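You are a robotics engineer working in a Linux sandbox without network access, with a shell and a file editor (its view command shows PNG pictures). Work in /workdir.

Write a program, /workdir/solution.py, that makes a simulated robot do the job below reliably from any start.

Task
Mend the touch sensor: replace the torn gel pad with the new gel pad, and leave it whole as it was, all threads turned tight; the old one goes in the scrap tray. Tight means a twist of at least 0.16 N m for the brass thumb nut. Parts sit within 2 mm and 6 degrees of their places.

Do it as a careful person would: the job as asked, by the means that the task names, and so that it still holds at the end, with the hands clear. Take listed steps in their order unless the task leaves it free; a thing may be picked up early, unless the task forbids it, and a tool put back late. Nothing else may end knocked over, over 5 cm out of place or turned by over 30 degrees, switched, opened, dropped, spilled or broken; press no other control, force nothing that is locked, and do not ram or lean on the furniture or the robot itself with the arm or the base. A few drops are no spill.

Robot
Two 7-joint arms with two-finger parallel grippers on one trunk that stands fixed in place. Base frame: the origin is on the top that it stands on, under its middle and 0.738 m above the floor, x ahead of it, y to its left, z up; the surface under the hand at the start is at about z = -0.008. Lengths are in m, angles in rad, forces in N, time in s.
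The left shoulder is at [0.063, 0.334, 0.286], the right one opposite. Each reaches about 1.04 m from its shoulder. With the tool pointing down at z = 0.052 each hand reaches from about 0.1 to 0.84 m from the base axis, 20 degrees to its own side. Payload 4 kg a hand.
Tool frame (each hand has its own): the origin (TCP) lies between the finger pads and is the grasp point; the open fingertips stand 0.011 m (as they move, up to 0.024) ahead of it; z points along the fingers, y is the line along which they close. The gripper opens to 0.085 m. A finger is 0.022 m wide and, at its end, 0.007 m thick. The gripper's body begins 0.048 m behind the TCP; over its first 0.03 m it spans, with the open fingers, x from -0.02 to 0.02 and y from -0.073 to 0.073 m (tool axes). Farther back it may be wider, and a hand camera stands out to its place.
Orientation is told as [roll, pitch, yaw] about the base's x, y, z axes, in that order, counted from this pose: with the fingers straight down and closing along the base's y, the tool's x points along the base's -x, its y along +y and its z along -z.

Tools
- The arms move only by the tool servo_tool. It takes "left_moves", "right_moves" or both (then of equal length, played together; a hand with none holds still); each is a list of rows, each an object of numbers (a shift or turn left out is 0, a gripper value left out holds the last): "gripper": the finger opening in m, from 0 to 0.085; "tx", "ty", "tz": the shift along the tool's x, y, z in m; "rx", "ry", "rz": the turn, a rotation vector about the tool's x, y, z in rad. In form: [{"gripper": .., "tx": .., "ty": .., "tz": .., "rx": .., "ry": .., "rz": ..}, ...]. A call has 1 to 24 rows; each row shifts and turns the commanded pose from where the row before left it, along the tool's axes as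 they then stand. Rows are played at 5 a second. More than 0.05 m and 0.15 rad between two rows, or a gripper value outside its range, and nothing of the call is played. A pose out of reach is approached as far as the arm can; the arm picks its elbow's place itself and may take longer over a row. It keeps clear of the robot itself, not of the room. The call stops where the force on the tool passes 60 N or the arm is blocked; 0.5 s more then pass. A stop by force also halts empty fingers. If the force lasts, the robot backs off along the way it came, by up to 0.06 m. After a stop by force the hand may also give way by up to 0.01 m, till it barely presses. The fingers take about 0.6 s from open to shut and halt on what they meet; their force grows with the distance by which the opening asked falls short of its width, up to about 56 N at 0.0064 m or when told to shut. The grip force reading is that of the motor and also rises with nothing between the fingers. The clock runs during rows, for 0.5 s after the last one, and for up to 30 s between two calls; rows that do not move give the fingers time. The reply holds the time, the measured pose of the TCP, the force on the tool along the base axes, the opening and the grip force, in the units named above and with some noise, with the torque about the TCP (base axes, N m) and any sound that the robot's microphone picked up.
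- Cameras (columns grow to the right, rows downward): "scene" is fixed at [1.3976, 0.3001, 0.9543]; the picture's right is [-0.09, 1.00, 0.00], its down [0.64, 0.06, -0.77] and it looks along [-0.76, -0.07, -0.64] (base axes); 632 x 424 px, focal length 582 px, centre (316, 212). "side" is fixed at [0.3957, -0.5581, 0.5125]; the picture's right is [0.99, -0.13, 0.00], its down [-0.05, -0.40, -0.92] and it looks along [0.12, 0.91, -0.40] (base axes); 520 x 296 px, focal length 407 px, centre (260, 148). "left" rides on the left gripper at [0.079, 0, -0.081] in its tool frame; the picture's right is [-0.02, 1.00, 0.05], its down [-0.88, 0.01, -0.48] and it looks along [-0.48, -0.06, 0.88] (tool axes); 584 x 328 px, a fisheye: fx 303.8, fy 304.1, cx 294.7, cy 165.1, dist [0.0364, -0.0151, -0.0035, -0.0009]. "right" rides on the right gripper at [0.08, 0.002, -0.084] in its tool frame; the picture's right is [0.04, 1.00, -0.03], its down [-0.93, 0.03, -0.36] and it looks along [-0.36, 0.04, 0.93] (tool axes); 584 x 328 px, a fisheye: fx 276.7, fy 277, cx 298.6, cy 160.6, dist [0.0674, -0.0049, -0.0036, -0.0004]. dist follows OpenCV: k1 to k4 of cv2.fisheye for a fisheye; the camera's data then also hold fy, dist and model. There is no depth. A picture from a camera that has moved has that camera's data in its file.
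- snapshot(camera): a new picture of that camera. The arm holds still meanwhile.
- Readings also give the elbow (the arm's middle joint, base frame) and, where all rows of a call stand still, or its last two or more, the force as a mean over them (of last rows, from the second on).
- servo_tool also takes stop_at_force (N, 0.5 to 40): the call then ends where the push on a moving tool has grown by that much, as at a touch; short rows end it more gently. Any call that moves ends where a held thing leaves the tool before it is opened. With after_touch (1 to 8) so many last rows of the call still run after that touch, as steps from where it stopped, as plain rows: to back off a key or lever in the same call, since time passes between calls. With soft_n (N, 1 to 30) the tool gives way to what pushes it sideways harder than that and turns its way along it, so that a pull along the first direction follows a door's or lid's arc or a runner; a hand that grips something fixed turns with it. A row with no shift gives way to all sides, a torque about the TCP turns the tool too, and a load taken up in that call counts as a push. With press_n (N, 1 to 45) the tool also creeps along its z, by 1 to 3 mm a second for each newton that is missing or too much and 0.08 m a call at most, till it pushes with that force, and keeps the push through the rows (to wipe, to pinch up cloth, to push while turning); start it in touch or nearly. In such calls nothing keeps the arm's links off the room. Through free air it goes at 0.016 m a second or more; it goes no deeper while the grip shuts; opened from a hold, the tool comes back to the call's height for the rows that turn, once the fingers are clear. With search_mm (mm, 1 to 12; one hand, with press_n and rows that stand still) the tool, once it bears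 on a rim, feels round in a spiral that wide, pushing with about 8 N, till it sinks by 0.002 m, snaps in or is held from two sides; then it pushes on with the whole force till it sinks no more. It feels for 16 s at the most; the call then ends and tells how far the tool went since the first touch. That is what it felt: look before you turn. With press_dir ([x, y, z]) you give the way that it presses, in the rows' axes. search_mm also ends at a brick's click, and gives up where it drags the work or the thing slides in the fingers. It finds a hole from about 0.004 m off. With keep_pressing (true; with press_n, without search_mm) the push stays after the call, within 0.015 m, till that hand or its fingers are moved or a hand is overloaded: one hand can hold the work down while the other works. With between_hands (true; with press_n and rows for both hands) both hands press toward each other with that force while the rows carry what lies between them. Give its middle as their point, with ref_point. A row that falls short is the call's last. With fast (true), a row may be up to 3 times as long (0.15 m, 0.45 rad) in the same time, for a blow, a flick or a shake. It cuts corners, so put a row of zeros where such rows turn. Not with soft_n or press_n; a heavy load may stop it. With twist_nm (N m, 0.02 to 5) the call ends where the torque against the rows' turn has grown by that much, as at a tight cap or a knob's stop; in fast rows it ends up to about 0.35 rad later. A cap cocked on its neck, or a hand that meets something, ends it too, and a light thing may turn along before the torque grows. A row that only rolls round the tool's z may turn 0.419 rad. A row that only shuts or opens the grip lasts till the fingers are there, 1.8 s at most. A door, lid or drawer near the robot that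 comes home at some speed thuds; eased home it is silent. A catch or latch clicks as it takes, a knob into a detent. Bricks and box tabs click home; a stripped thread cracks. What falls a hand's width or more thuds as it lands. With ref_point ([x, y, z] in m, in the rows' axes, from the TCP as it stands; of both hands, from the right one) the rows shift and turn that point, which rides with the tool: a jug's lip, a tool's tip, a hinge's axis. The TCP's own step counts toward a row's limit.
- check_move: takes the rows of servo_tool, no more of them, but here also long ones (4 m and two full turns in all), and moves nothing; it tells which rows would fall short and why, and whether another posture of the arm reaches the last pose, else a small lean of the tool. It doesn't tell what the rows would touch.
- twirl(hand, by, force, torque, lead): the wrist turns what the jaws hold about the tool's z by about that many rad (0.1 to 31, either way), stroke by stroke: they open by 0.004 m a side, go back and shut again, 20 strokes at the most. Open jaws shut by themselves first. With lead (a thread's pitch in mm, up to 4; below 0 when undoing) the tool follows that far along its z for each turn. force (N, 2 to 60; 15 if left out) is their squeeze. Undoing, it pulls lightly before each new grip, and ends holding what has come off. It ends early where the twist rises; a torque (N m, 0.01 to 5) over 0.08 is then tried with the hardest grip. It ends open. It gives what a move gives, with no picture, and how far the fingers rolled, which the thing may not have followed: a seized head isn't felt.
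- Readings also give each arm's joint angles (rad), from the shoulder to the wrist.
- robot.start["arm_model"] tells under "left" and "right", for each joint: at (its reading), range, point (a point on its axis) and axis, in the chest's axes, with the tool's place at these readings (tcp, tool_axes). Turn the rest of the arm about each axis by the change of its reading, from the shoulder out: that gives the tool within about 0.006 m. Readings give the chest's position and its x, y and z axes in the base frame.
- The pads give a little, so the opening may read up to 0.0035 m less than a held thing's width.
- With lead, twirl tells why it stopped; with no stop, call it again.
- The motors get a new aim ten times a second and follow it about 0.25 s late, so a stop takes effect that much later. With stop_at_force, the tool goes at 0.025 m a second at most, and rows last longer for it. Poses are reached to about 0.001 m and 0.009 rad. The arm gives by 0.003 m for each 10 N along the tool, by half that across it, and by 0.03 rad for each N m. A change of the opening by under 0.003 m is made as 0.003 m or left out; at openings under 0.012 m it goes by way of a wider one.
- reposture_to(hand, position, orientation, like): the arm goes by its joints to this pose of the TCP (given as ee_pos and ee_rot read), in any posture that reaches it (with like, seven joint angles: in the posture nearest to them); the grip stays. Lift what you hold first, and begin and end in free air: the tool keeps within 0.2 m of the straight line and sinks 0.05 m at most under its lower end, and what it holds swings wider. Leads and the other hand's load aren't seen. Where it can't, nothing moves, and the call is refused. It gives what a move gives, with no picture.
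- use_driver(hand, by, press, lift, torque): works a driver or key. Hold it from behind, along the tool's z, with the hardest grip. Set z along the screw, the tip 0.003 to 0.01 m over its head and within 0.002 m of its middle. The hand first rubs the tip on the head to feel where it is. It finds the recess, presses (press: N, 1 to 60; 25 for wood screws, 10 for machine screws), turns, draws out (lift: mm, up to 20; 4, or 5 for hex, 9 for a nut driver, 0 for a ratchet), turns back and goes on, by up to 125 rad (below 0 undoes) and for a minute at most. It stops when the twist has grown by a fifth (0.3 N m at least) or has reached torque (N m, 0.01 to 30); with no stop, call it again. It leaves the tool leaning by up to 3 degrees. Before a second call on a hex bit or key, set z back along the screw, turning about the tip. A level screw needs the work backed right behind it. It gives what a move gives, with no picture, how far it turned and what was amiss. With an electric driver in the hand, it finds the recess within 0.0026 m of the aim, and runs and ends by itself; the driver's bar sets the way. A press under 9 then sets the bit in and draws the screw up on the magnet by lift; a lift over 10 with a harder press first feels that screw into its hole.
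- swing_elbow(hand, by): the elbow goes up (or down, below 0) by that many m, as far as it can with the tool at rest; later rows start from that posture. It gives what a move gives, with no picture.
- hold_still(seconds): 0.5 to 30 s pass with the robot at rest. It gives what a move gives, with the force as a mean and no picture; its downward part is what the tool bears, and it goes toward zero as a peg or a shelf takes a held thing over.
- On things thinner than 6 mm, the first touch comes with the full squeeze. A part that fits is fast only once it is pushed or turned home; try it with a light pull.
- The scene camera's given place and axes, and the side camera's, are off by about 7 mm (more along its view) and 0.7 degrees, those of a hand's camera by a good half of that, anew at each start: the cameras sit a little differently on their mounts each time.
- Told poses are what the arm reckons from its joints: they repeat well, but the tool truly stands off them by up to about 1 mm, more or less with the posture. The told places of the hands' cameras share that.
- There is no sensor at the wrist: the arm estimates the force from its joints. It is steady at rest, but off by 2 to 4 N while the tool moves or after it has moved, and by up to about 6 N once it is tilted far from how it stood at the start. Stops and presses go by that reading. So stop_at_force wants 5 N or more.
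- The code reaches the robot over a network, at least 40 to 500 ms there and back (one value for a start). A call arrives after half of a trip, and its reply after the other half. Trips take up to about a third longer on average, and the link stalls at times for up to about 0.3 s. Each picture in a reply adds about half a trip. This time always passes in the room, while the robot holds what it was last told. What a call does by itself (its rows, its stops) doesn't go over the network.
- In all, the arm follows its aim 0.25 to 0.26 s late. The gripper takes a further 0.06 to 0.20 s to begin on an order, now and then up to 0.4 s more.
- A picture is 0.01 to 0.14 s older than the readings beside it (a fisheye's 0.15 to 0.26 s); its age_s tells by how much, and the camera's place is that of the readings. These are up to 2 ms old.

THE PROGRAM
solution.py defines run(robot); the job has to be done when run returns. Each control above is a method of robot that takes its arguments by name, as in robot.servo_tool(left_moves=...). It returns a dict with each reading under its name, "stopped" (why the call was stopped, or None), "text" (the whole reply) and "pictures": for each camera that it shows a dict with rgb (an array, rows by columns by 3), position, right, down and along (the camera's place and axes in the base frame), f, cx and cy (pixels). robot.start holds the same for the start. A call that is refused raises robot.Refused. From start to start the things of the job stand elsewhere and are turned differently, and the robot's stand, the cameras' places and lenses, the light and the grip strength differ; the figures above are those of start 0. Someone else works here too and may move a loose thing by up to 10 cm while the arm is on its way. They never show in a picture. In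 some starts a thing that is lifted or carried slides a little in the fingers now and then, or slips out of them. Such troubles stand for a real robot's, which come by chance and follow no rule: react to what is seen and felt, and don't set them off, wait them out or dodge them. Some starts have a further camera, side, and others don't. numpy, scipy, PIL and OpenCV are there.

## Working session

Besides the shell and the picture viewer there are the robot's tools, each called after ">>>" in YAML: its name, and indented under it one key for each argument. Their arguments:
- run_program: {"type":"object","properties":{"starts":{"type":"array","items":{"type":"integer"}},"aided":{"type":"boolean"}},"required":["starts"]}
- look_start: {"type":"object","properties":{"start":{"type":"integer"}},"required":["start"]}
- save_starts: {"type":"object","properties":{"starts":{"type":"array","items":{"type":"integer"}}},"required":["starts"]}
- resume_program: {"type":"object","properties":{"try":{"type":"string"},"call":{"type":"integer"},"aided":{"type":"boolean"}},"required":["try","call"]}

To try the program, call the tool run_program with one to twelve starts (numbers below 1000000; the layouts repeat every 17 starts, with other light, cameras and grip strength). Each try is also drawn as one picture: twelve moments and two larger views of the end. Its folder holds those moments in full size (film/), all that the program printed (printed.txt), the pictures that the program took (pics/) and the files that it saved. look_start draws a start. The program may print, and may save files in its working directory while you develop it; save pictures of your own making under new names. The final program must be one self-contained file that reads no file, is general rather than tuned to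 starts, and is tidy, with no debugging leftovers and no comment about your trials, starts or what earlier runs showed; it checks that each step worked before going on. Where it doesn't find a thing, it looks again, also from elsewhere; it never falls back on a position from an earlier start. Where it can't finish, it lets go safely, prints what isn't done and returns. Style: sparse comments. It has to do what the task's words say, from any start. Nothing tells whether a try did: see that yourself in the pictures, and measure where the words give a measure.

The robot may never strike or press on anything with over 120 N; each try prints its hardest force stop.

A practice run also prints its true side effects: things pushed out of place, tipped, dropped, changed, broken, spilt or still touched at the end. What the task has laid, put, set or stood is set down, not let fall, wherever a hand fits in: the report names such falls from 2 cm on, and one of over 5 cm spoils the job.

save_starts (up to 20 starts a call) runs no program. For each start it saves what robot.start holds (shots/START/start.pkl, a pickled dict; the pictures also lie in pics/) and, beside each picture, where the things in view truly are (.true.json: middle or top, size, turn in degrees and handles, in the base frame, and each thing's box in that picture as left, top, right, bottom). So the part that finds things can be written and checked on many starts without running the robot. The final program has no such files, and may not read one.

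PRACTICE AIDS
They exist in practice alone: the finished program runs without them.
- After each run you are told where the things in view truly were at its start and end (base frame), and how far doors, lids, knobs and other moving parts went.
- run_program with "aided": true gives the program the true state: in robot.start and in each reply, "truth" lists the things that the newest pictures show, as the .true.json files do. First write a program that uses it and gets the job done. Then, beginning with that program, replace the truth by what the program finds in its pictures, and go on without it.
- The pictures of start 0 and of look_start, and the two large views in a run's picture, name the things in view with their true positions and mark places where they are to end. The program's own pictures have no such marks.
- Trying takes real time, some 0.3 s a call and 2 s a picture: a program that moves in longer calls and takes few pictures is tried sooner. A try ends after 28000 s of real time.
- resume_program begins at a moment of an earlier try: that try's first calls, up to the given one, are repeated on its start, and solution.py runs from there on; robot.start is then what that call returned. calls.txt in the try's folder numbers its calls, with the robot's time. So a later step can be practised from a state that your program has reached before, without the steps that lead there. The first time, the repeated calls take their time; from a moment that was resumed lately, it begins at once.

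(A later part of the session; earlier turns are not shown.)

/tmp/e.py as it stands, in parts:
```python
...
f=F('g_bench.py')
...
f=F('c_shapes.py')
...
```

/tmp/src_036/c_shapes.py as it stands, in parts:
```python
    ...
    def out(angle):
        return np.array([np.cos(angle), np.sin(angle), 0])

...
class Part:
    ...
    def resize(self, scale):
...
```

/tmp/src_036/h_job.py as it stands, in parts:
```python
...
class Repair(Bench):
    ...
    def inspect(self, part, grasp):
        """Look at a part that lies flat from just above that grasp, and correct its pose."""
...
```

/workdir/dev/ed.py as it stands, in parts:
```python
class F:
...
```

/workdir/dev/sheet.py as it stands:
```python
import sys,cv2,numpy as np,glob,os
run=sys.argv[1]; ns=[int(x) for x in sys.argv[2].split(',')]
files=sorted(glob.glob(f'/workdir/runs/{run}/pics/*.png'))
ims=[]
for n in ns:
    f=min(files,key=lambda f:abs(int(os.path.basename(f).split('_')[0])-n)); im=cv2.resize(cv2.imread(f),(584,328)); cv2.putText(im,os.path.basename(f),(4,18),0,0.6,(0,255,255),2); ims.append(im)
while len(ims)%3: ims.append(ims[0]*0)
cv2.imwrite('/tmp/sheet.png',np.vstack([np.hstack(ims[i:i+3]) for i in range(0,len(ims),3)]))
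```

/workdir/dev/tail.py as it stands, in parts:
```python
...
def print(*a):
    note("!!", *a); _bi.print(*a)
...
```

>>> run_program:
  starts: [189,190,191,192,193,194,195,196,197,198,202,203]

```text
start 189: the program ran to its end; ended at 1424 s after 397 calls; force stops 0; side effects: none; picture: runs/036_start189/film.png
truly, at the start (base frame, m): new gel pad middle [0.054, 0.07, 0.01], turned -155.0 degrees; dust hood middle [0.162, -0.005, 0.079], turned 130.0 degrees; scrap tray top [0.271, -0.175, 0.001], turned 157.0 degrees; scrap tray middle [0.271, -0.175, 0.011], turned 157.0 degrees
truly, at the end (base frame, m): dust hood middle [0.162, -0.005, 0.079], turned 130.0 degrees; torn gel pad middle [0.271, -0.176, 0.014], turned 127.0 degrees; scrap tray top [0.271, -0.175, 0.001], turned 157.0 degrees
light ring: the fingers missed it
The sensor is mended, and the torn pad is in the scrap tray.

start 190: the program ran to its end; ended at 1284 s after 365 calls; force stops 0; side effects: none; picture: runs/036_start190/film.png
truly, at the start (base frame, m): new gel pad middle [0.745, 0.34, 0.003], turned 66.0 degrees; dust hood middle [0.59, 0.299, 0.068], turned 41.0 degrees; scrap tray top [0.405, 0.148, -0.004], turned 48.0 degrees; leaflet middle [0.419, 0.449, 0.131], turned 41.0 degrees; scrap tray middle [0.405, 0.148, 0.007], turned 48.0 degrees
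truly, at the end (base frame, m): new gel pad middle [0.59, 0.299, 0.053], turned 41.0 degrees; dust hood middle [0.59, 0.299, 0.068], turned 41.0 degrees; torn gel pad middle [0.404, 0.149, 0.008], turned -42.0 degrees; scrap tray top [0.405, 0.148, -0.004], turned 48.0 degrees
The sensor is mended, and the torn pad is in the scrap tray.

start 191: the program ran to its end; ended at 1392 s after 384 calls; force stops 0; side effects: none; picture: runs/036_start191/film.png
truly, at the start (base frame, m): new gel pad middle [0.601, 0.404, 0.004], turned 54.0 degrees; dust hood middle [0.486, 0.305, 0.068], turned 46.0 degrees; scrap tray top [0.331, 0.193, -0.004], turned 11.0 degrees; leaflet middle [0.362, 0.569, 0.131], turned 41.0 degrees; scrap tray middle [0.331, 0.193, 0.007], turned 11.0 degrees
truly, at the end (base frame, m): new gel pad middle [0.486, 0.306, 0.053], turned 46.0 degrees; dust hood middle [0.486, 0.305, 0.068], turned 46.0 degrees; torn gel pad middle [0.331, 0.193, 0.008], turned -19.0 degrees; scrap tray top [0.331, 0.193, -0.004], turned 11.0 degrees
The sensor is mended, and the torn pad is in the scrap tray.

start 192: the program ran to its end; ended at 1498 s after 383 calls; force stops 0; side effects: none; picture: runs/036_start192/film.png
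truly, at the start (base frame, m): new gel pad middle [0.549, 0.465, 0.006], turned 112.0 degrees; dust hood middle [0.447, 0.285, 0.076], turned 47.0 degrees; scrap tray top [0.368, 0.054, -0.002], turned 71.0 degrees; leaflet middle [0.304, 0.542, 0.135], turned 49.0 degrees; scrap tray middle [0.368, 0.054, 0.008], turned 71.0 degrees
truly, at the end (base frame, m): new gel pad middle [0.446, 0.285, 0.06], turned -133.0 degrees; dust hood middle [0.447, 0.285, 0.076], turned 47.0 degrees; torn gel pad middle [0.368, 0.053, 0.01], turned -49.0 degrees; scrap tray top [0.369, 0.053, -0.002], turned 71.0 degrees
The sensor is mended, and the torn pad is in the scrap tray.

start 193: the program ran to its end; ended at 1243 s after 387 calls; force stops 0; side effects: none; picture: runs/036_start193/film.png
truly, at the start (base frame, m): new gel pad middle [0.672, 0.23, 0.006], turned -131.0 degrees; dust hood middle [0.542, 0.237, 0.07], turned 41.0 degrees; scrap tray top [0.397, 0.063, -0.001], turned 49.0 degrees; leaflet middle [0.4, 0.517, 0.119], turned 56.0 degrees; scrap tray middle [0.397, 0.063, 0.009], turned 49.0 degrees
truly, at the end (base frame, m): new gel pad middle [0.542, 0.237, 0.055], turned -139.0 degrees; dust hood middle [0.542, 0.237, 0.07], turned 41.0 degrees; torn gel pad middle [0.398, 0.062, 0.01], turned -41.0 degrees; scrap tray top [0.397, 0.063, -0.001], turned 49.0 degrees
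new gel pad: the fingers missed it
The sensor is mended, and the torn pad is in the scrap tray.

start 194: the program ran to its end; ended at 1543 s after 402 calls; force stops 0; side effects: none; picture: runs/036_start194/film.png
truly, at the start (base frame, m): new gel pad middle [0.622, 0.4, 0.01], turned 143.0 degrees; dust hood middle [0.52, 0.268, 0.083], turned 52.0 degrees; scrap tray top [0.458, 0.053, 0.001], turned 71.0 degrees; leaflet middle [0.387, 0.527, 0.137], turned 61.0 degrees; scrap tray middle [0.458, 0.053, 0.011], turned 71.0 degrees
truly, at the end (base frame, m): new gel pad middle [0.521, 0.268, 0.066], turned -128.0 degrees; dust hood middle [0.52, 0.268, 0.083], turned 51.0 degrees; torn gel pad middle [0.457, 0.053, 0.014], turned -49.0 degrees; scrap tray top [0.458, 0.053, 0.001], turned 71.0 degrees
new gel pad: it is not seen where it should be
The sensor is mended, and the torn pad is in the scrap tray.

start 195: the program ran to its end; ended at 1572 s after 375 calls; force stops 0; side effects: none; picture: runs/036_start195/film.png
truly, at the start (base frame, m): new gel pad middle [0.727, 0.504, 0.007], turned -15.0 degrees; dust hood middle [0.547, 0.422, 0.074], turned 51.0 degrees; scrap tray top [0.492, 0.221, -0.001], turned 50.0 degrees; leaflet middle [0.264, 0.556, 0.139], turned 44.0 degrees; scrap tray middle [0.492, 0.221, 0.009], turned 50.0 degrees
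truly, at the end (base frame, m): new gel pad middle [0.546, 0.422, 0.058], turned 51.0 degrees; dust hood middle [0.547, 0.422, 0.074], turned 51.0 degrees; torn gel pad middle [0.492, 0.222, 0.011], turned -10.0 degrees; scrap tray top [0.493, 0.22, -0.001], turned 50.0 degrees
The sensor is mended, and the torn pad is in the scrap tray.

start 196: the program ran to its end; ended at 1495 s after 388 calls; force stops 0; side effects: none; picture: runs/036_start196/film.png
truly, at the start (base frame, m): new gel pad middle [0.776, 0.507, 0.002], turned -173.0 degrees; dust hood middle [0.651, 0.345, 0.067], turned 41.0 degrees; scrap tray top [0.501, 0.148, -0.006], turned 18.0 degrees; leaflet middle [0.432, 0.485, 0.126], turned 30.0 degrees; scrap tray middle [0.501, 0.148, 0.004], turned 18.0 degrees
truly, at the end (base frame, m): new gel pad middle [0.651, 0.345, 0.052], turned -139.0 degrees; dust hood middle [0.651, 0.345, 0.067], turned 41.0 degrees; torn gel pad middle [0.5, 0.148, 0.006], turned -12.0 degrees; scrap tray top [0.501, 0.148, -0.006], turned 18.0 degrees
The sensor is mended, and the torn pad is in the scrap tray.

start 197: the program ran to its end; ended at 1355 s after 385 calls; force stops 0; side effects: none; picture: runs/036_start197/film.png
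truly, at the start (base frame, m): new gel pad middle [0.527, 0.596, 0.008], turned 78.0 degrees; dust hood middle [0.575, 0.415, 0.083], turned 52.0 degrees; scrap tray top [0.433, 0.23, -0.001], turned 55.0 degrees; leaflet middle [0.344, 0.618, 0.137], turned 61.0 degrees; scrap tray middle [0.433, 0.23, 0.009], turned 55.0 degrees
truly, at the end (base frame, m): new gel pad middle [0.575, 0.416, 0.065], turned 52.0 degrees; dust hood middle [0.575, 0.415, 0.083], turned 52.0 degrees; torn gel pad middle [0.432, 0.23, 0.012], turned -5.0 degrees; scrap tray top [0.433, 0.23, -0.001], turned 55.0 degrees
dust hood: it is not seen where it should be
The sensor is mended, and the torn pad is in the scrap tray.

start 198: the program ran to its end; ended at 1324 s after 440 calls; force stops 0; side effects: none; picture: runs/036_start198/film.png
truly, at the start (base frame, m): new gel pad middle [0.274, -0.577, 0.01], turned 60.0 degrees; dust hood middle [0.336, -0.449, 0.076], turned -46.0 degrees; scrap tray top [0.196, -0.259, 0.002], turned -70.0 degrees; leaflet middle [0.546, -0.274, 0.124], turned -56.0 degrees
truly, at the end (base frame, m): new gel pad middle [0.337, -0.449, 0.061], turned -46.0 degrees; dust hood middle [0.336, -0.449, 0.076], turned -46.0 degrees; torn gel pad middle [0.195, -0.258, 0.014], turned 21.0 degrees; scrap tray top [0.196, -0.259, 0.002], turned -70.0 degrees
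dust hood: it is not seen where it should be
first thumb nut: the fingers missed it
dust hood: it is not seen where it should be
dust hood: it is not seen where it should be
The sensor is mended, and the torn pad is in the scrap tray.

start 202: the program ran to its end; ended at 1475 s after 395 calls; force stops 0; side effects: none; picture: runs/036_start202/film.png
truly, at the start (base frame, m): new gel pad middle [0.107, 0.212, 0.004], turned -75.0 degrees; dust hood middle [0.144, 0.065, 0.077], turned 96.0 degrees; scrap tray top [0.216, -0.158, -0.005], turned 95.0 degrees; scrap tray middle [0.216, -0.158, 0.006], turned 95.0 degrees
truly, at the end (base frame, m): new gel pad middle [0.144, 0.066, 0.06], turned -84.0 degrees; dust hood middle [0.144, 0.065, 0.077], turned 96.0 degrees; torn gel pad middle [0.215, -0.159, 0.008], turned 34.0 degrees; scrap tray top [0.216, -0.158, -0.005], turned 95.0 degrees
The sensor is mended, and the torn pad is in the scrap tray.

start 203: the program ran to its end; ended at 1716 s after 442 calls; force stops 0; side effects: none; picture: runs/036_start203/film.png
truly, at the start (base frame, m): new gel pad middle [0.666, 0.185, 0.009], turned -118.0 degrees; dust hood middle [0.615, 0.3, 0.076], turned 42.0 degrees; scrap tray top [0.473, 0.06, 0.001], turned -2.0 degrees; leaflet middle [0.403, 0.456, 0.131], turned 58.0 degrees; scrap tray middle [0.473, 0.06, 0.011], turned -2.0 degrees
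truly, at the end (base frame, m): new gel pad middle [0.616, 0.3, 0.06], turned -138.0 degrees; dust hood middle [0.615, 0.3, 0.076], turned 41.0 degrees; torn gel pad middle [0.473, 0.06, 0.013], turned -32.0 degrees; scrap tray top [0.473, 0.06, 0.001], turned -2.0 degrees
clamp plate: stopped in row 9 (left hand): the held thing left the tool; the commanded pose is now the measured one
new gel pad: it lies badly in the fingers
The sensor is mended, and the torn pad is in the scrap tray.
```

```bash
cd /workdir && cat > dev/ends.py <<'EOF'
import sys,cv2,numpy as np,glob,os
rows=[]
for d in sorted(glob.glob(f'/workdir/runs/{sys.argv[1]}_start*')):
    calls=[l.split() for l in open(d+'/calls.txt')]
    last=max(i for i,c in enumerate(calls) if c[-1]=='twirl')
    k=sum(c[-1]=='snapshot' for c in calls[:last])
    pics=[f for f in sorted(glob.glob(d+'/pics/*.png')) if not os.path.basename(f).startswith('000')]
    a=cv2.resize(cv2.imread(pics[k])[60:328,130:460],(296,240)); b=cv2.resize(cv2.imread(sorted(glob.glob(d+'/film/*.png'))[-1]),(358,240))
    cv2.putText(a,d[-3:],(4,18),0,0.6,(0,255,255),2); rows.append(np.hstack([a,b]))
while len(rows)%3: rows.append(rows[0]*0)
cv2.imwrite('/tmp/sheet.png',np.vstack([np.hstack(rows[i:i+3]) for i in range(0,len(rows),3)]))
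EOF
python3 dev/ends.py 036
```

```text
(no output)
```

View /tmp/sheet.png

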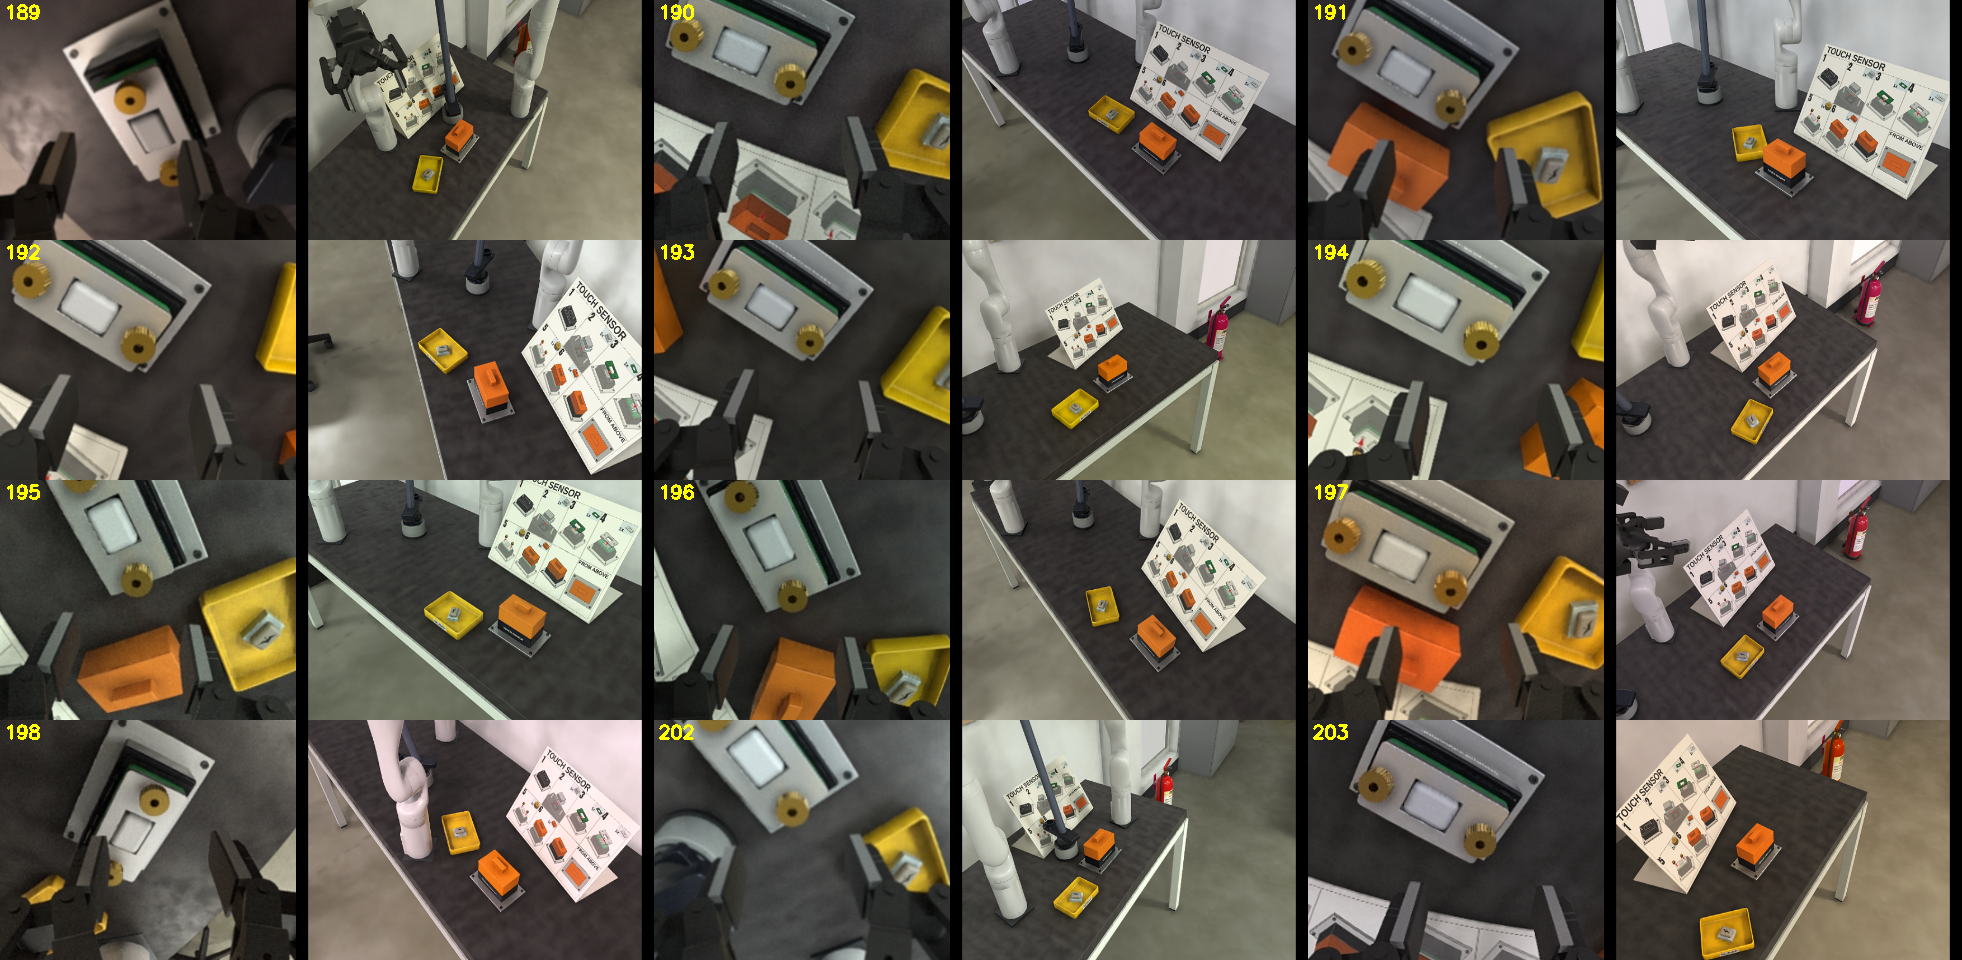

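View /workdir/runs/036_start198/film.png

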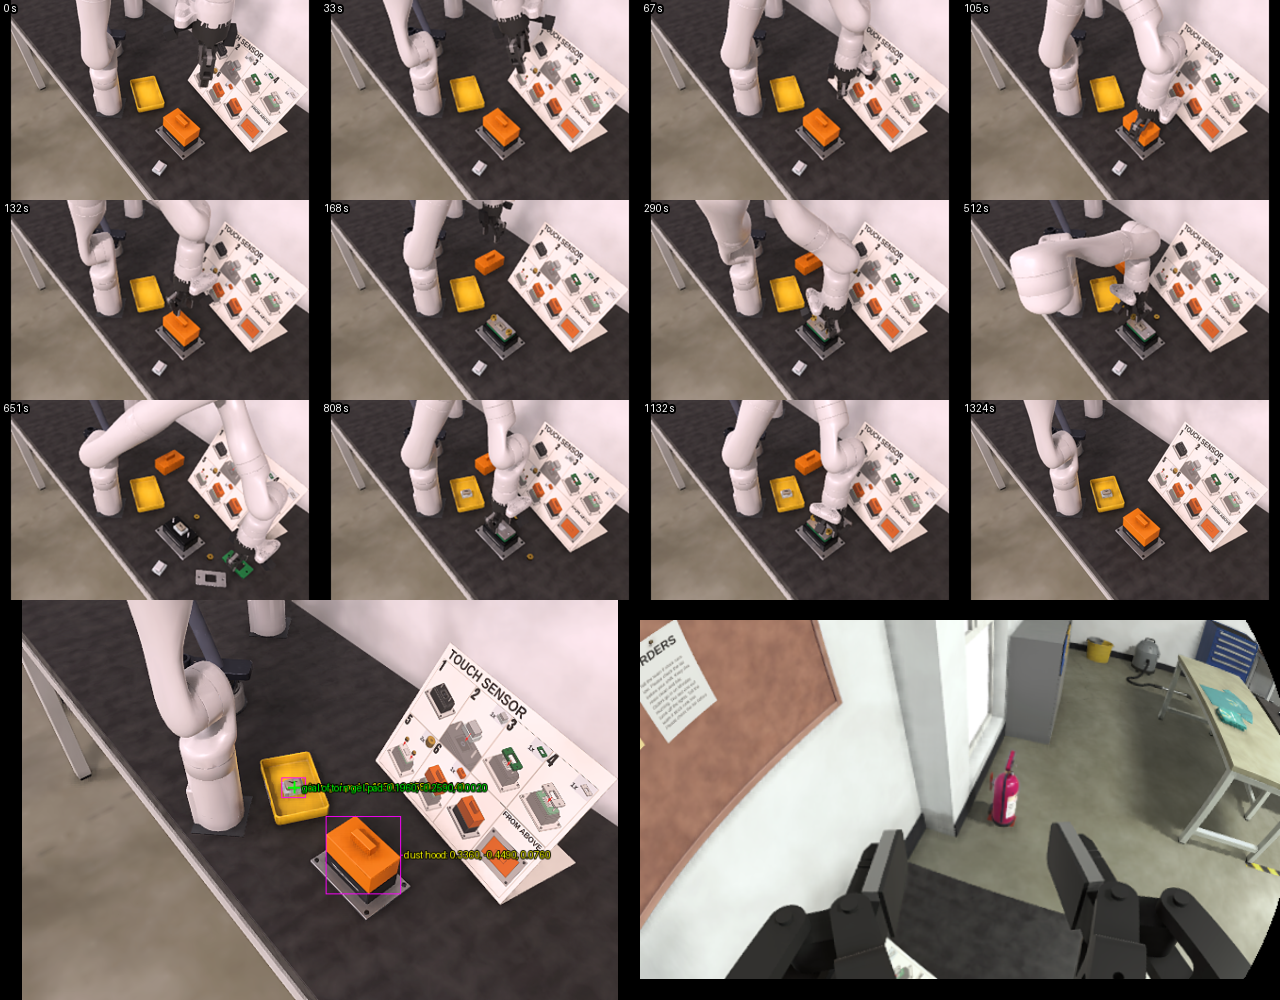

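```bash
cd /workdir && ls runs/036_start198/pics/*.png | xargs -n1 basename | sed 's/_right.png//' | tr '\n' ' '; python3 - <<'EOF'
import glob,os
p=[os.path.basename(f)[:3] for f in sorted(glob.glob('/workdir/runs/036_start198/pics/*.png'))]
p=[x for x in p if x!='000']
os.system('python3 dev/sheet.py 036_start198 '+','.join(str(int(x)) for x in p[11:14]+p[-9:]))
EOF
```

```text
000_left.png 000 000_scene.png 000_side.png 010 016 022 026 031 036 041 057 063 068 074 080 099 105 111 116 120 125 131 155 160 189 194 209 215 229 233 239 249 252 261 264 271 281 289 295 304 311 318 327 334 340 348 365 371 381 385 388 392 396 402 410 428 434 439 443 449 454 458 464 472 481 
```

View /tmp/sheet.png

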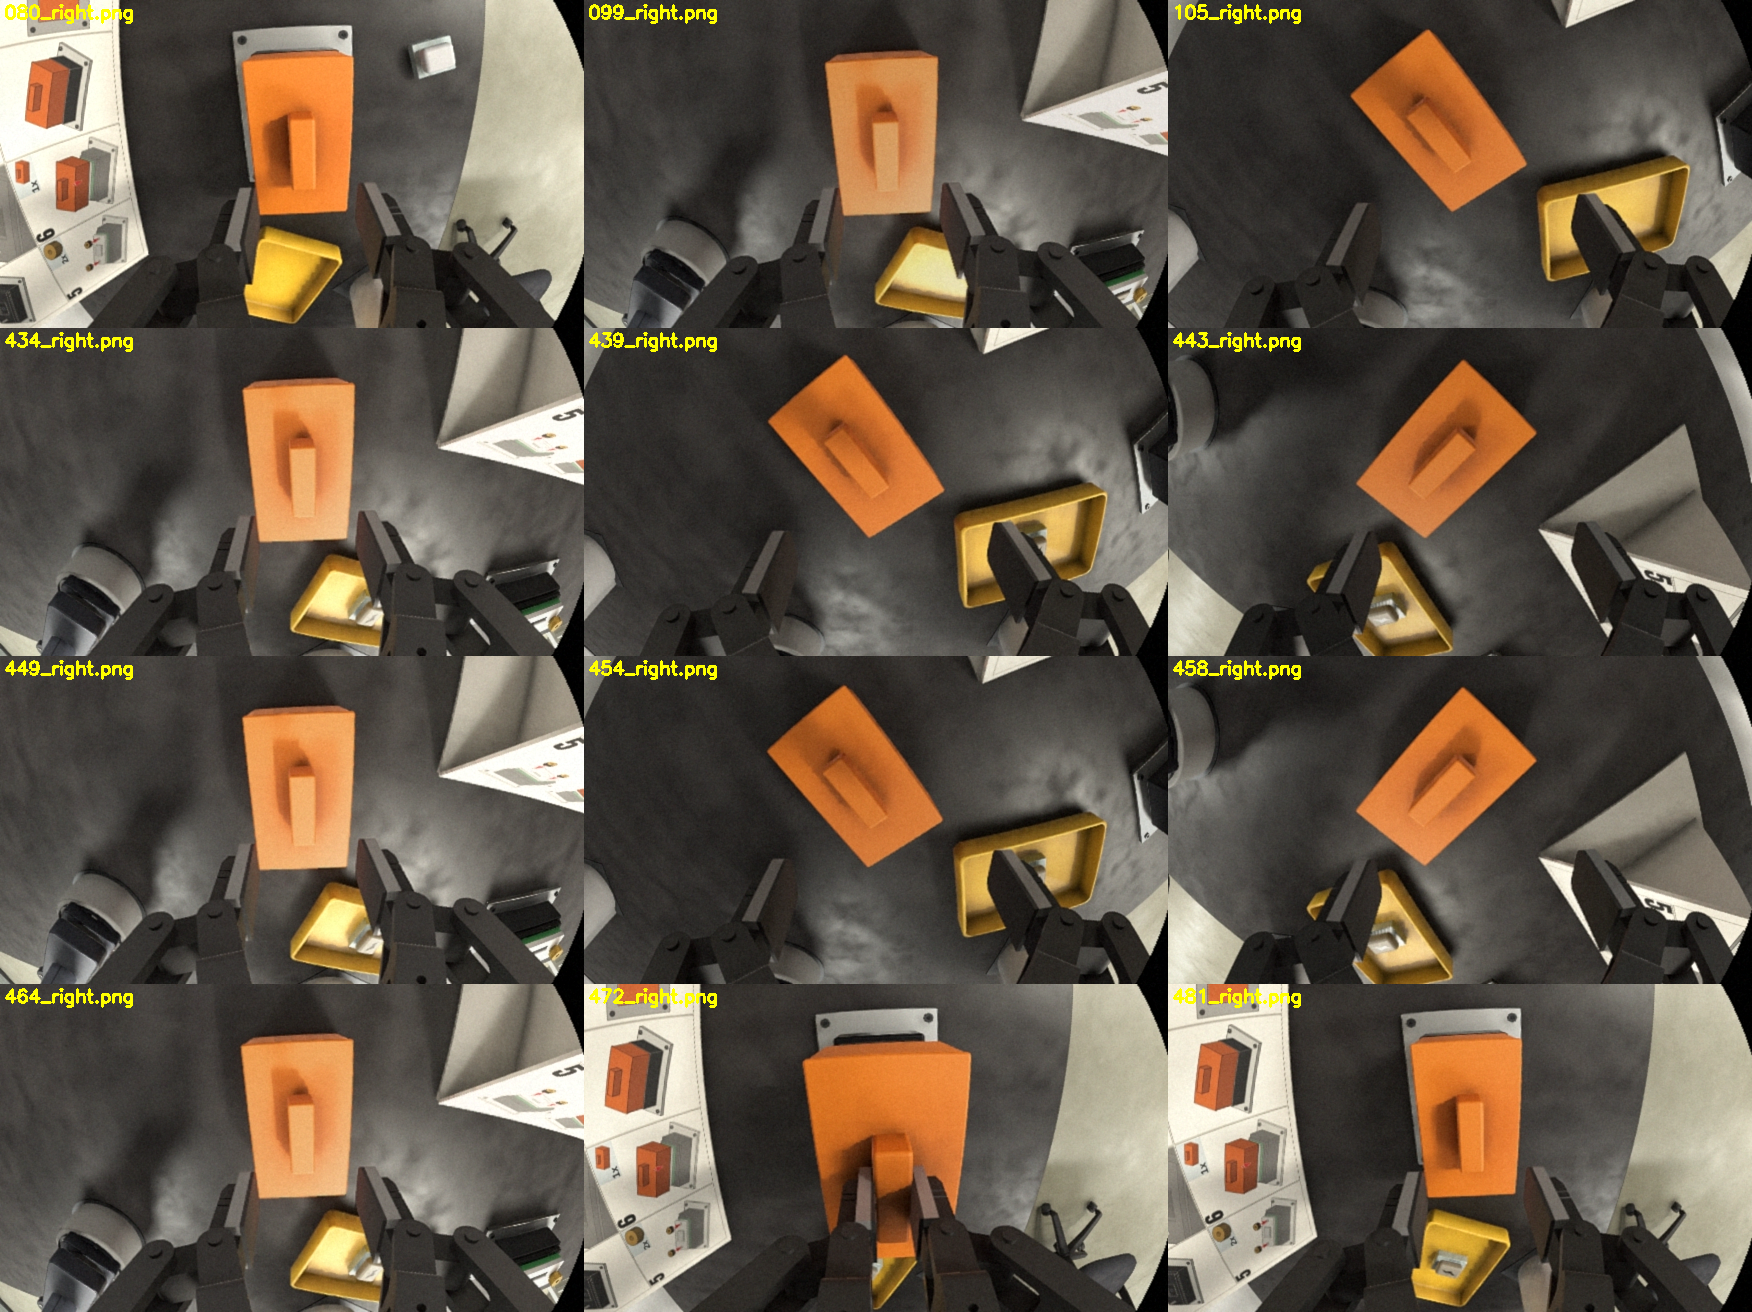

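```bash
cd /workdir && cat > dev/t32.py <<'EOF'
import glob,cv2,numpy as np
from multiprocessing import Pool
def one(f):
    im=cv2.GaussianBlur(cv2.imread(f),(0,0),1); hsv=cv2.cvtColor(np.float32(im)/255,cv2.COLOR_BGR2HSV); h,s,v=hsv.transpose(2,0,1); out=[]
    for name,lo,hi,least,core,area in (('hood',0,37,0.3,0.62,7000),('ring',105,178,0.14,0.35,3000)):
        m=((h>lo)&(h<hi)&(s>least)&(v>0.25)).astype(np.uint8); m=cv2.erode(m,np.ones((7,7)))
        n,lab,st,_=cv2.connectedComponentsWithStats(m)
        for k in range(1,n):
            x,y,w,hh,a=st[k]
            if a>area and 200<x+w/2<400 and w<260 and (s[cv2.dilate(np.uint8(lab==k),np.ones((7,7)))>0]>core).mean()>0.02:
                q=lab==k; out.append((name,float(np.percentile(s[q],30)),float(np.median(v[q])),float(np.percentile(h[q],10)),float(np.percentile(h[q],90)),f))
    return out
fs=[f for f in glob.glob('/workdir/runs/0[123]*/pics/*.png') if 'scene' not in f and 'side' not in f and int(f.split('/')[3][:3])>=10]
print(len(fs))
with Pool(8) as p: R=sum(p.map(one,fs,50),[])
ims=[]
for name in('hood','ring'):
    r=sorted([x for x in R if x[0]==name],key=lambda x:x[1]); print(name,len(r),np.percentile([x[1] for x in r],[0.2,1,5,25,50]),np.percentile([x[3] for x in r],[0.2,1,50]),np.percentile([x[4] for x in r],[50,99,99.8]))
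    seen=set()
    for x in r:
        d=x[-1].split('/')[3]
        if d[4:] in seen: continue
        seen.add(d[4:]); print(np.round(x[1:5],2),x[-1]); im=cv2.resize(cv2.imread(x[-1]),(438,246)); cv2.putText(im,f'{d} {x[1]:.2f}',(4,18),0,0.5,(0,255,255),1); ims.append(im)
        if len(seen)==8: break
cv2.imwrite('/tmp/sheet.png',np.vstack([np.hstack(ims[i:i+4]) for i in range(0,16,4)]))
EOF
python3 dev/t32.py
```

```text
7786
hood 1320 [0.5445443  0.59133001 0.67361102 0.75125071 0.79620844] [ 9.02331664 12.84625621 21.9196167 ] [25.10715485 32.13806263 35.39484367]
[ 0.53  0.52 14.85 19.48] /workdir/runs/019_start147/pics/388_right.png
[ 0.54  0.9  16.05 21.74] /workdir/runs/015_start117/pics/027_right.png
[ 0.56  0.94 23.14 30.23] /workdir/runs/036_start198/pics/434_right.png
[ 0.58  0.84 14.31 17.89] /workdir/runs/018_start138/pics/043_left.png
[ 0.6   0.77 26.25 30.  ] /workdir/runs/031_start186/pics/383_left.png
[ 0.61  0.84 15.   19.17] /workdir/runs/026_start161/pics/024_left.png
[ 0.61  0.77 19.73 23.48] /workdir/runs/015_start116/pics/302_left.png
[ 0.64  0.69 14.21 18.05] /workdir/runs/028_start178/pics/024_left.png
ring 612 [0.38918159 0.4565216  0.48747883 0.57692289 0.61616141] [115.50313777 122.57931831 138.55040741] [140.46256256 154.68312744 155.39691479]
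[  0.39   0.49 133.17 137.29] /workdir/runs/015_start107/pics/301_left.png
[  0.39   0.54 113.88 130.65] /workdir/runs/016_start134/pics/305_right.png
[  0.39   0.55 136.96 139.05] /workdir/runs/027_start113/pics/248_right.png
[  0.46   0.36 121.4  129.5 ] /workdir/runs/026_start172/pics/291_left.png
[  0.46   0.44 135.6  137.7 ] /workdir/runs/019_start147/pics/221_right.png
[  0.46   0.46 145.26 149.45] /workdir/runs/026_start174/pics/310_left.png
[  0.47   0.31 140.38 142.11] /workdir/runs/018_start137/pics/272_left.png
[  0.47   0.44 135.92 140.  ] /workdir/runs/026_start173/pics/424_left.png
```

View /tmp/sheet.png

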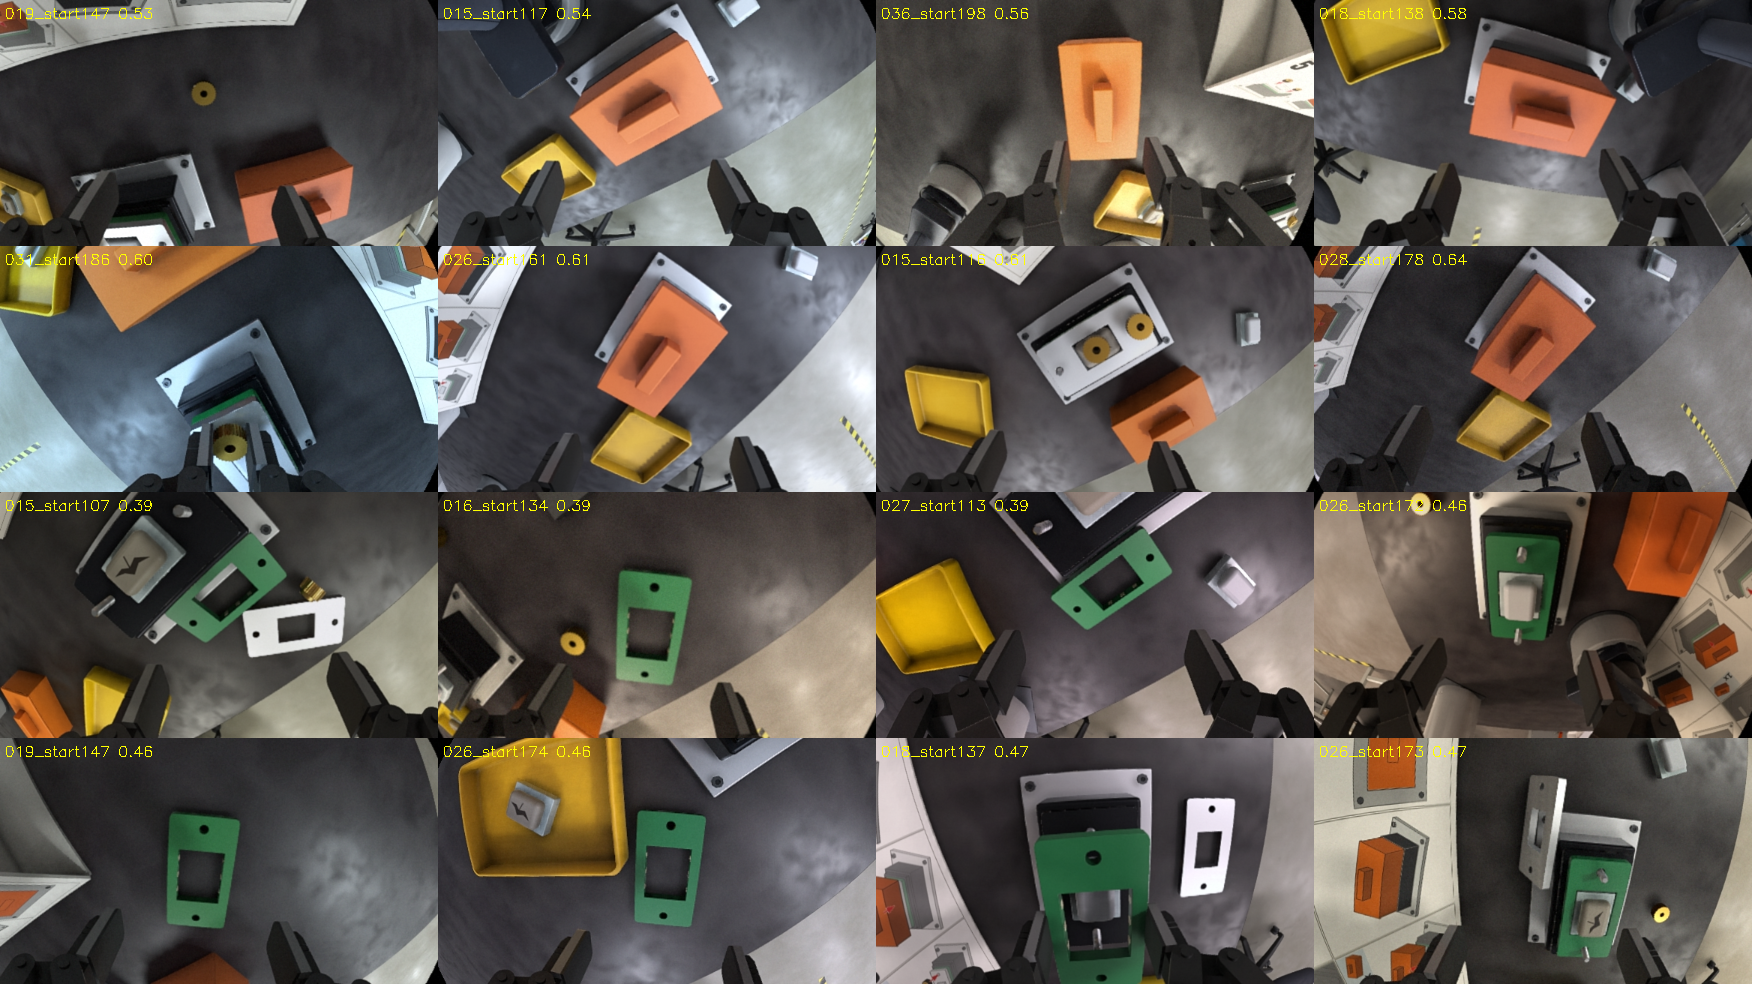

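```bash
cd /workdir && python3 - <<'EOF'
import sys; sys.path.insert(0,'dev')
from ed import F
F('e_find.py').r('"reddish": (0, 37, 0.55)','"reddish": (0, 38, 0.42)')
F('h_job.py').r('''        placed, self.barred = False, []''','''        placed, looks, self.barred = False, 0, []''').r('''                self.inspect(part, grasp)
                placed = False
''','''                # Glare may spoil the look from above each time; the two side looks of the stocktaking then do.
                looks += 1
                if looks <= 3:
                    self.inspect(part, grasp)
                placed, looks = False, 0
''')
EOF
python3 dev/build.py final && python3 dev/lint.py; awk 'length>120' solution.py | head; cp solution.py /tmp/final_037.py; rm -rf /tmp/src_037; cp -r src /tmp/src_037; diff /tmp/final_036.py solution.py
```

```text
1743 lines
unused run
566c566
<     low, high, least = {"orange": (10, 37, 0.55), "reddish": (0, 37, 0.55), "yellow": (34, 70, 0.55),
---
>     low, high, least = {"orange": (10, 37, 0.55), "reddish": (0, 38, 0.42), "yellow": (34, 70, 0.55),
1664c1664
<         placed, self.barred = False, []
---
>         placed, looks, self.barred = False, 0, []
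1678,1679c1678,1682
<                 self.inspect(part, grasp)
<                 placed = False
---
>                 # Glare may spoil the look from above each time; the two side looks of the stocktaking then do.
>                 looks += 1
>                 if looks <= 3:
>                     self.inspect(part, grasp)
>                 placed, looks = False, 0
```

>>> run_program:
  starts: [199,200,201,204,205,206,215,4211,31337,70001,250010,808080]

```text
start 199: the program ran to its end; ended at 1548 s after 382 calls; force stops 0; side effects: none; picture: runs/037_start199/film.png
truly, at the start (base frame, m): new gel pad middle [0.594, 0.458, 0.007], turned -108.0 degrees; dust hood middle [0.597, 0.287, 0.081], turned 40.0 degrees; scrap tray top [0.436, 0.18, -0.003], turned 52.0 degrees; leaflet middle [0.373, 0.511, 0.133], turned 31.0 degrees; scrap tray middle [0.436, 0.18, 0.008], turned 52.0 degrees
truly, at the end (base frame, m): new gel pad middle [0.597, 0.287, 0.064], turned -140.0 degrees; dust hood middle [0.597, 0.287, 0.081], turned 40.0 degrees; torn gel pad middle [0.437, 0.18, 0.011], turned -8.0 degrees; scrap tray top [0.437, 0.18, -0.003], turned 52.0 degrees
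The sensor is mended, and the torn pad is in the scrap tray.

start 200: the program ran to its end; ended at 1302 s after 369 calls; force stops 0; side effects: none; picture: runs/037_start200/film.png
truly, at the start (base frame, m): new gel pad middle [0.71, 0.489, 0.009], turned 81.0 degrees; dust hood middle [0.609, 0.386, 0.083], turned 45.0 degrees; scrap tray top [0.54, 0.197, 0.0], turned 37.0 degrees; leaflet middle [0.328, 0.507, 0.139], turned 30.0 degrees; scrap tray middle [0.54, 0.197, 0.011], turned 37.0 degrees
truly, at the end (base frame, m): new gel pad middle [0.609, 0.385, 0.066], turned 45.0 degrees; dust hood middle [0.609, 0.386, 0.083], turned 45.0 degrees; torn gel pad middle [0.539, 0.197, 0.013], turned -23.0 degrees; scrap tray top [0.54, 0.197, 0.0], turned 37.0 degrees
The sensor is mended, and the torn pad is in the scrap tray.

start 201: the program ran to its end; ended at 1344 s after 375 calls; force stops 0; side effects: none; picture: runs/037_start201/film.png
truly, at the start (base frame, m): new gel pad middle [0.716, 0.314, 0.009], turned -67.0 degrees; dust hood middle [0.514, 0.247, 0.078], turned 45.0 degrees; scrap tray top [0.32, 0.104, 0.0], turned 7.0 degrees; scrap tray middle [0.32, 0.104, 0.011], turned 7.0 degrees; leaflet middle [0.435, 0.506, 0.122], turned 59.0 degrees
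truly, at the end (base frame, m): new gel pad middle [0.513, 0.247, 0.062], turned 45.0 degrees; dust hood middle [0.514, 0.247, 0.078], turned 45.0 degrees; torn gel pad middle [0.319, 0.103, 0.013], turned -53.0 degrees; scrap tray top [0.32, 0.104, 0.0], turned 7.0 degrees
The sensor is mended, and the torn pad is in the scrap tray.

start 204: the program ran to its end; ended at 1500 s after 389 calls; force stops 0; side effects: none; picture: runs/037_start204/film.png
truly, at the start (base frame, m): new gel pad middle [0.598, 0.289, 0.004], turned -59.0 degrees; dust hood middle [0.498, 0.207, 0.074], turned 40.0 degrees; scrap tray top [0.275, 0.183, -0.004], turned 34.0 degrees; leaflet middle [0.444, 0.464, 0.121], turned 38.0 degrees; scrap tray middle [0.275, 0.183, 0.007], turned 34.0 degrees
truly, at the end (base frame, m): new gel pad middle [0.498, 0.207, 0.057], turned 40.0 degrees; dust hood middle [0.498, 0.207, 0.074], turned 40.0 degrees; torn gel pad middle [0.274, 0.183, 0.008], turned -26.0 degrees; scrap tray top [0.275, 0.183, -0.004], turned 34.0 degrees
The sensor is mended, and the torn pad is in the scrap tray.

start 205: the program ran to its end; ended at 1164 s after 361 calls; force stops 0; side effects: none; picture: runs/037_start205/film.png
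truly, at the start (base frame, m): new gel pad middle [0.652, 0.484, 0.007], turned 101.0 degrees; dust hood middle [0.554, 0.3, 0.078], turned 48.0 degrees; scrap tray top [0.421, 0.086, -0.002], turned 47.0 degrees; leaflet middle [0.385, 0.497, 0.132], turned 57.0 degrees; scrap tray middle [0.421, 0.086, 0.008], turned 47.0 degrees
truly, at the end (base frame, m): new gel pad middle [0.555, 0.3, 0.061], turned 48.0 degrees; dust hood middle [0.554, 0.3, 0.078], turned 48.0 degrees; torn gel pad middle [0.42, 0.086, 0.011], turned -43.0 degrees; scrap tray top [0.421, 0.086, -0.002], turned 47.0 degrees
The sensor is mended, and the torn pad is in the scrap tray.

start 206: the program ran to its end; ended at 1325 s after 367 calls; force stops 0; side effects: none; picture: runs/037_start206/film.png
truly, at the start (base frame, m): new gel pad middle [0.054, 0.07, 0.01], turned -155.0 degrees; dust hood middle [0.162, -0.005, 0.079], turned 130.0 degrees; scrap tray top [0.271, -0.175, 0.001], turned 157.0 degrees; scrap tray middle [0.271, -0.175, 0.011], turned 157.0 degrees
truly, at the end (base frame, m): dust hood middle [0.162, -0.005, 0.079], turned 130.0 degrees; torn gel pad middle [0.271, -0.176, 0.014], turned 127.0 degrees; scrap tray top [0.271, -0.175, 0.001], turned 157.0 degrees
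The sensor is mended, and the torn pad is in the scrap tray.

start 215: the program ran to its end; ended at 1359 s after 405 calls; force stops 0; side effects: none; picture: runs/037_start215/film.png
truly, at the start (base frame, m): new gel pad middle [0.274, -0.577, 0.01], turned 60.0 degrees; dust hood middle [0.336, -0.449, 0.076], turned -46.0 degrees; scrap tray top [0.196, -0.259, 0.002], turned -70.0 degrees; leaflet middle [0.546, -0.274, 0.124], turned -56.0 degrees
truly, at the end (base frame, m): new gel pad middle [0.337, -0.449, 0.061], turned 134.0 degrees; dust hood middle [0.336, -0.449, 0.076], turned -47.0 degrees; torn gel pad middle [0.197, -0.258, 0.014], turned 20.0 degrees; scrap tray top [0.196, -0.259, 0.002], turned -70.0 degrees
dust hood: the fingers missed it
The sensor is mended, and the torn pad is in the scrap tray.

start 4211: the program ran to its end; ended at 1831 s after 489 calls; force stops 0; side effects: none; picture: runs/037_start4211/film.png
truly, at the start (base frame, m): new gel pad middle [0.594, 0.458, 0.007], turned -108.0 degrees; dust hood middle [0.597, 0.287, 0.081], turned 40.0 degrees; scrap tray top [0.436, 0.18, -0.003], turned 52.0 degrees; leaflet middle [0.373, 0.511, 0.133], turned 31.0 degrees; scrap tray middle [0.436, 0.18, 0.008], turned 52.0 degrees
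truly, at the end (base frame, m): new gel pad middle [0.597, 0.288, 0.064], turned -140.0 degrees; dust hood middle [0.597, 0.287, 0.081], turned 40.0 degrees; torn gel pad middle [0.437, 0.181, 0.011], turned -8.0 degrees; scrap tray top [0.436, 0.18, -0.003], turned 52.0 degrees
clamp plate: stopped in row 8 (left hand): the held thing left the tool; the commanded pose is now the measured one
new gel pad: it did not go on
light ring: stopped in row 9 (left hand): the held thing left the tool; the commanded pose is now the measured one
The sensor is mended, and the torn pad is in the scrap tray.

start 31337: the program ran to its end; ended at 1242 s after 379 calls; force stops 0; side effects: none; picture: runs/037_start31337/film.png
truly, at the start (base frame, m): new gel pad middle [0.672, 0.23, 0.006], turned -131.0 degrees; dust hood middle [0.541, 0.237, 0.07], turned 41.0 degrees; scrap tray top [0.397, 0.063, -0.001], turned 49.0 degrees; leaflet middle [0.4, 0.517, 0.119], turned 56.0 degrees; scrap tray middle [0.397, 0.063, 0.009], turned 49.0 degrees
truly, at the end (base frame, m): new gel pad middle [0.542, 0.237, 0.055], turned -139.0 degrees; dust hood middle [0.541, 0.237, 0.07], turned 41.0 degrees; torn gel pad middle [0.398, 0.063, 0.01], turned -41.0 degrees; scrap tray top [0.397, 0.063, -0.001], turned 49.0 degrees
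clamp plate: stopped in row 6 (left hand): the held thing left the tool; the commanded pose is now the measured one
The sensor is mended, and the torn pad is in the scrap tray.

start 70001: the program ran to its end; ended at 1604 s after 376 calls; force stops 0; side effects: none; picture: runs/037_start70001/film.png
truly, at the start (base frame, m): new gel pad middle [0.594, 0.458, 0.007], turned -108.0 degrees; dust hood middle [0.597, 0.287, 0.081], turned 40.0 degrees; scrap tray top [0.436, 0.18, -0.003], turned 52.0 degrees; leaflet middle [0.373, 0.511, 0.133], turned 31.0 degrees; scrap tray middle [0.436, 0.18, 0.008], turned 52.0 degrees
truly, at the end (base frame, m): new gel pad middle [0.598, 0.287, 0.064], turned -140.0 degrees; dust hood middle [0.597, 0.287, 0.081], turned 40.0 degrees; torn gel pad middle [0.437, 0.181, 0.011], turned -8.0 degrees; scrap tray top [0.436, 0.18, -0.003], turned 52.0 degrees
The sensor is mended, and the torn pad is in the scrap tray.

start 250010: the program ran to its end; ended at 1698 s after 456 calls; force stops 0; side effects: none; picture: runs/037_start250010/film.png
truly, at the start (base frame, m): new gel pad middle [0.727, 0.504, 0.007], turned -15.0 degrees; dust hood middle [0.547, 0.422, 0.074], turned 51.0 degrees; scrap tray top [0.492, 0.221, -0.001], turned 50.0 degrees; leaflet middle [0.264, 0.556, 0.139], turned 44.0 degrees; scrap tray middle [0.492, 0.221, 0.009], turned 50.0 degrees
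truly, at the end (base frame, m): new gel pad middle [0.547, 0.422, 0.058], turned 51.0 degrees; dust hood middle [0.547, 0.422, 0.074], turned 51.0 degrees; torn gel pad middle [0.492, 0.222, 0.011], turned -10.0 degrees; scrap tray top [0.492, 0.221, -0.001], turned 50.0 degrees
first thumb nut: stopped in row 7 (left hand): the held thing left the tool; the commanded pose is now the measured one
clamp plate: stopped in row 8 (left hand): the held thing left the tool; the commanded pose is now the measured one
second thumb nut: stopped in row 6 (left hand): the held thing left the tool; the commanded pose is now the measured one
The sensor is mended, and the torn pad is in the scrap tray.

start 808080: the program ran to its end; ended at 44 s after 18 calls; force stops 0; side effects: none; picture: runs/037_start808080/film.png
truly, at the start (base frame, m): new gel pad middle [0.054, 0.07, 0.01], turned -155.0 degrees; dust hood middle [0.162, -0.005, 0.079], turned 130.0 degrees; scrap tray top [0.271, -0.175, 0.001], turned 157.0 degrees; scrap tray middle [0.271, -0.175, 0.011], turned 157.0 degrees
truly, at the end (base frame, m): new gel pad middle [0.054, 0.07, 0.01], turned -155.0 degrees; dust hood middle [0.162, -0.005, 0.079], turned 130.0 degrees; scrap tray top [0.271, -0.175, 0.001], turned 157.0 degrees
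Trying to find the sensor, the new pad and the tray: it found no way there; nothing moved
Trying to find the sensor, the new pad and the tray: it found no way there; nothing moved
Trying to find the sensor, the new pad and the tray: it found no way there; nothing moved
Stopped: it was not possible to find the sensor, the new pad and the tray. Not done: find the sensor, the new pad and the tray; take off the dust hood; find the studs; take off the first thumb nut; take off the second thumb nut; take off the clamp plate; take off the light ring; put the torn gel pad in the scrap tray; fit the new gel pad; fit the light ring; fit the clamp plate; fit the second thumb nut; fit the first thumb nut; fit the dust hood.
```

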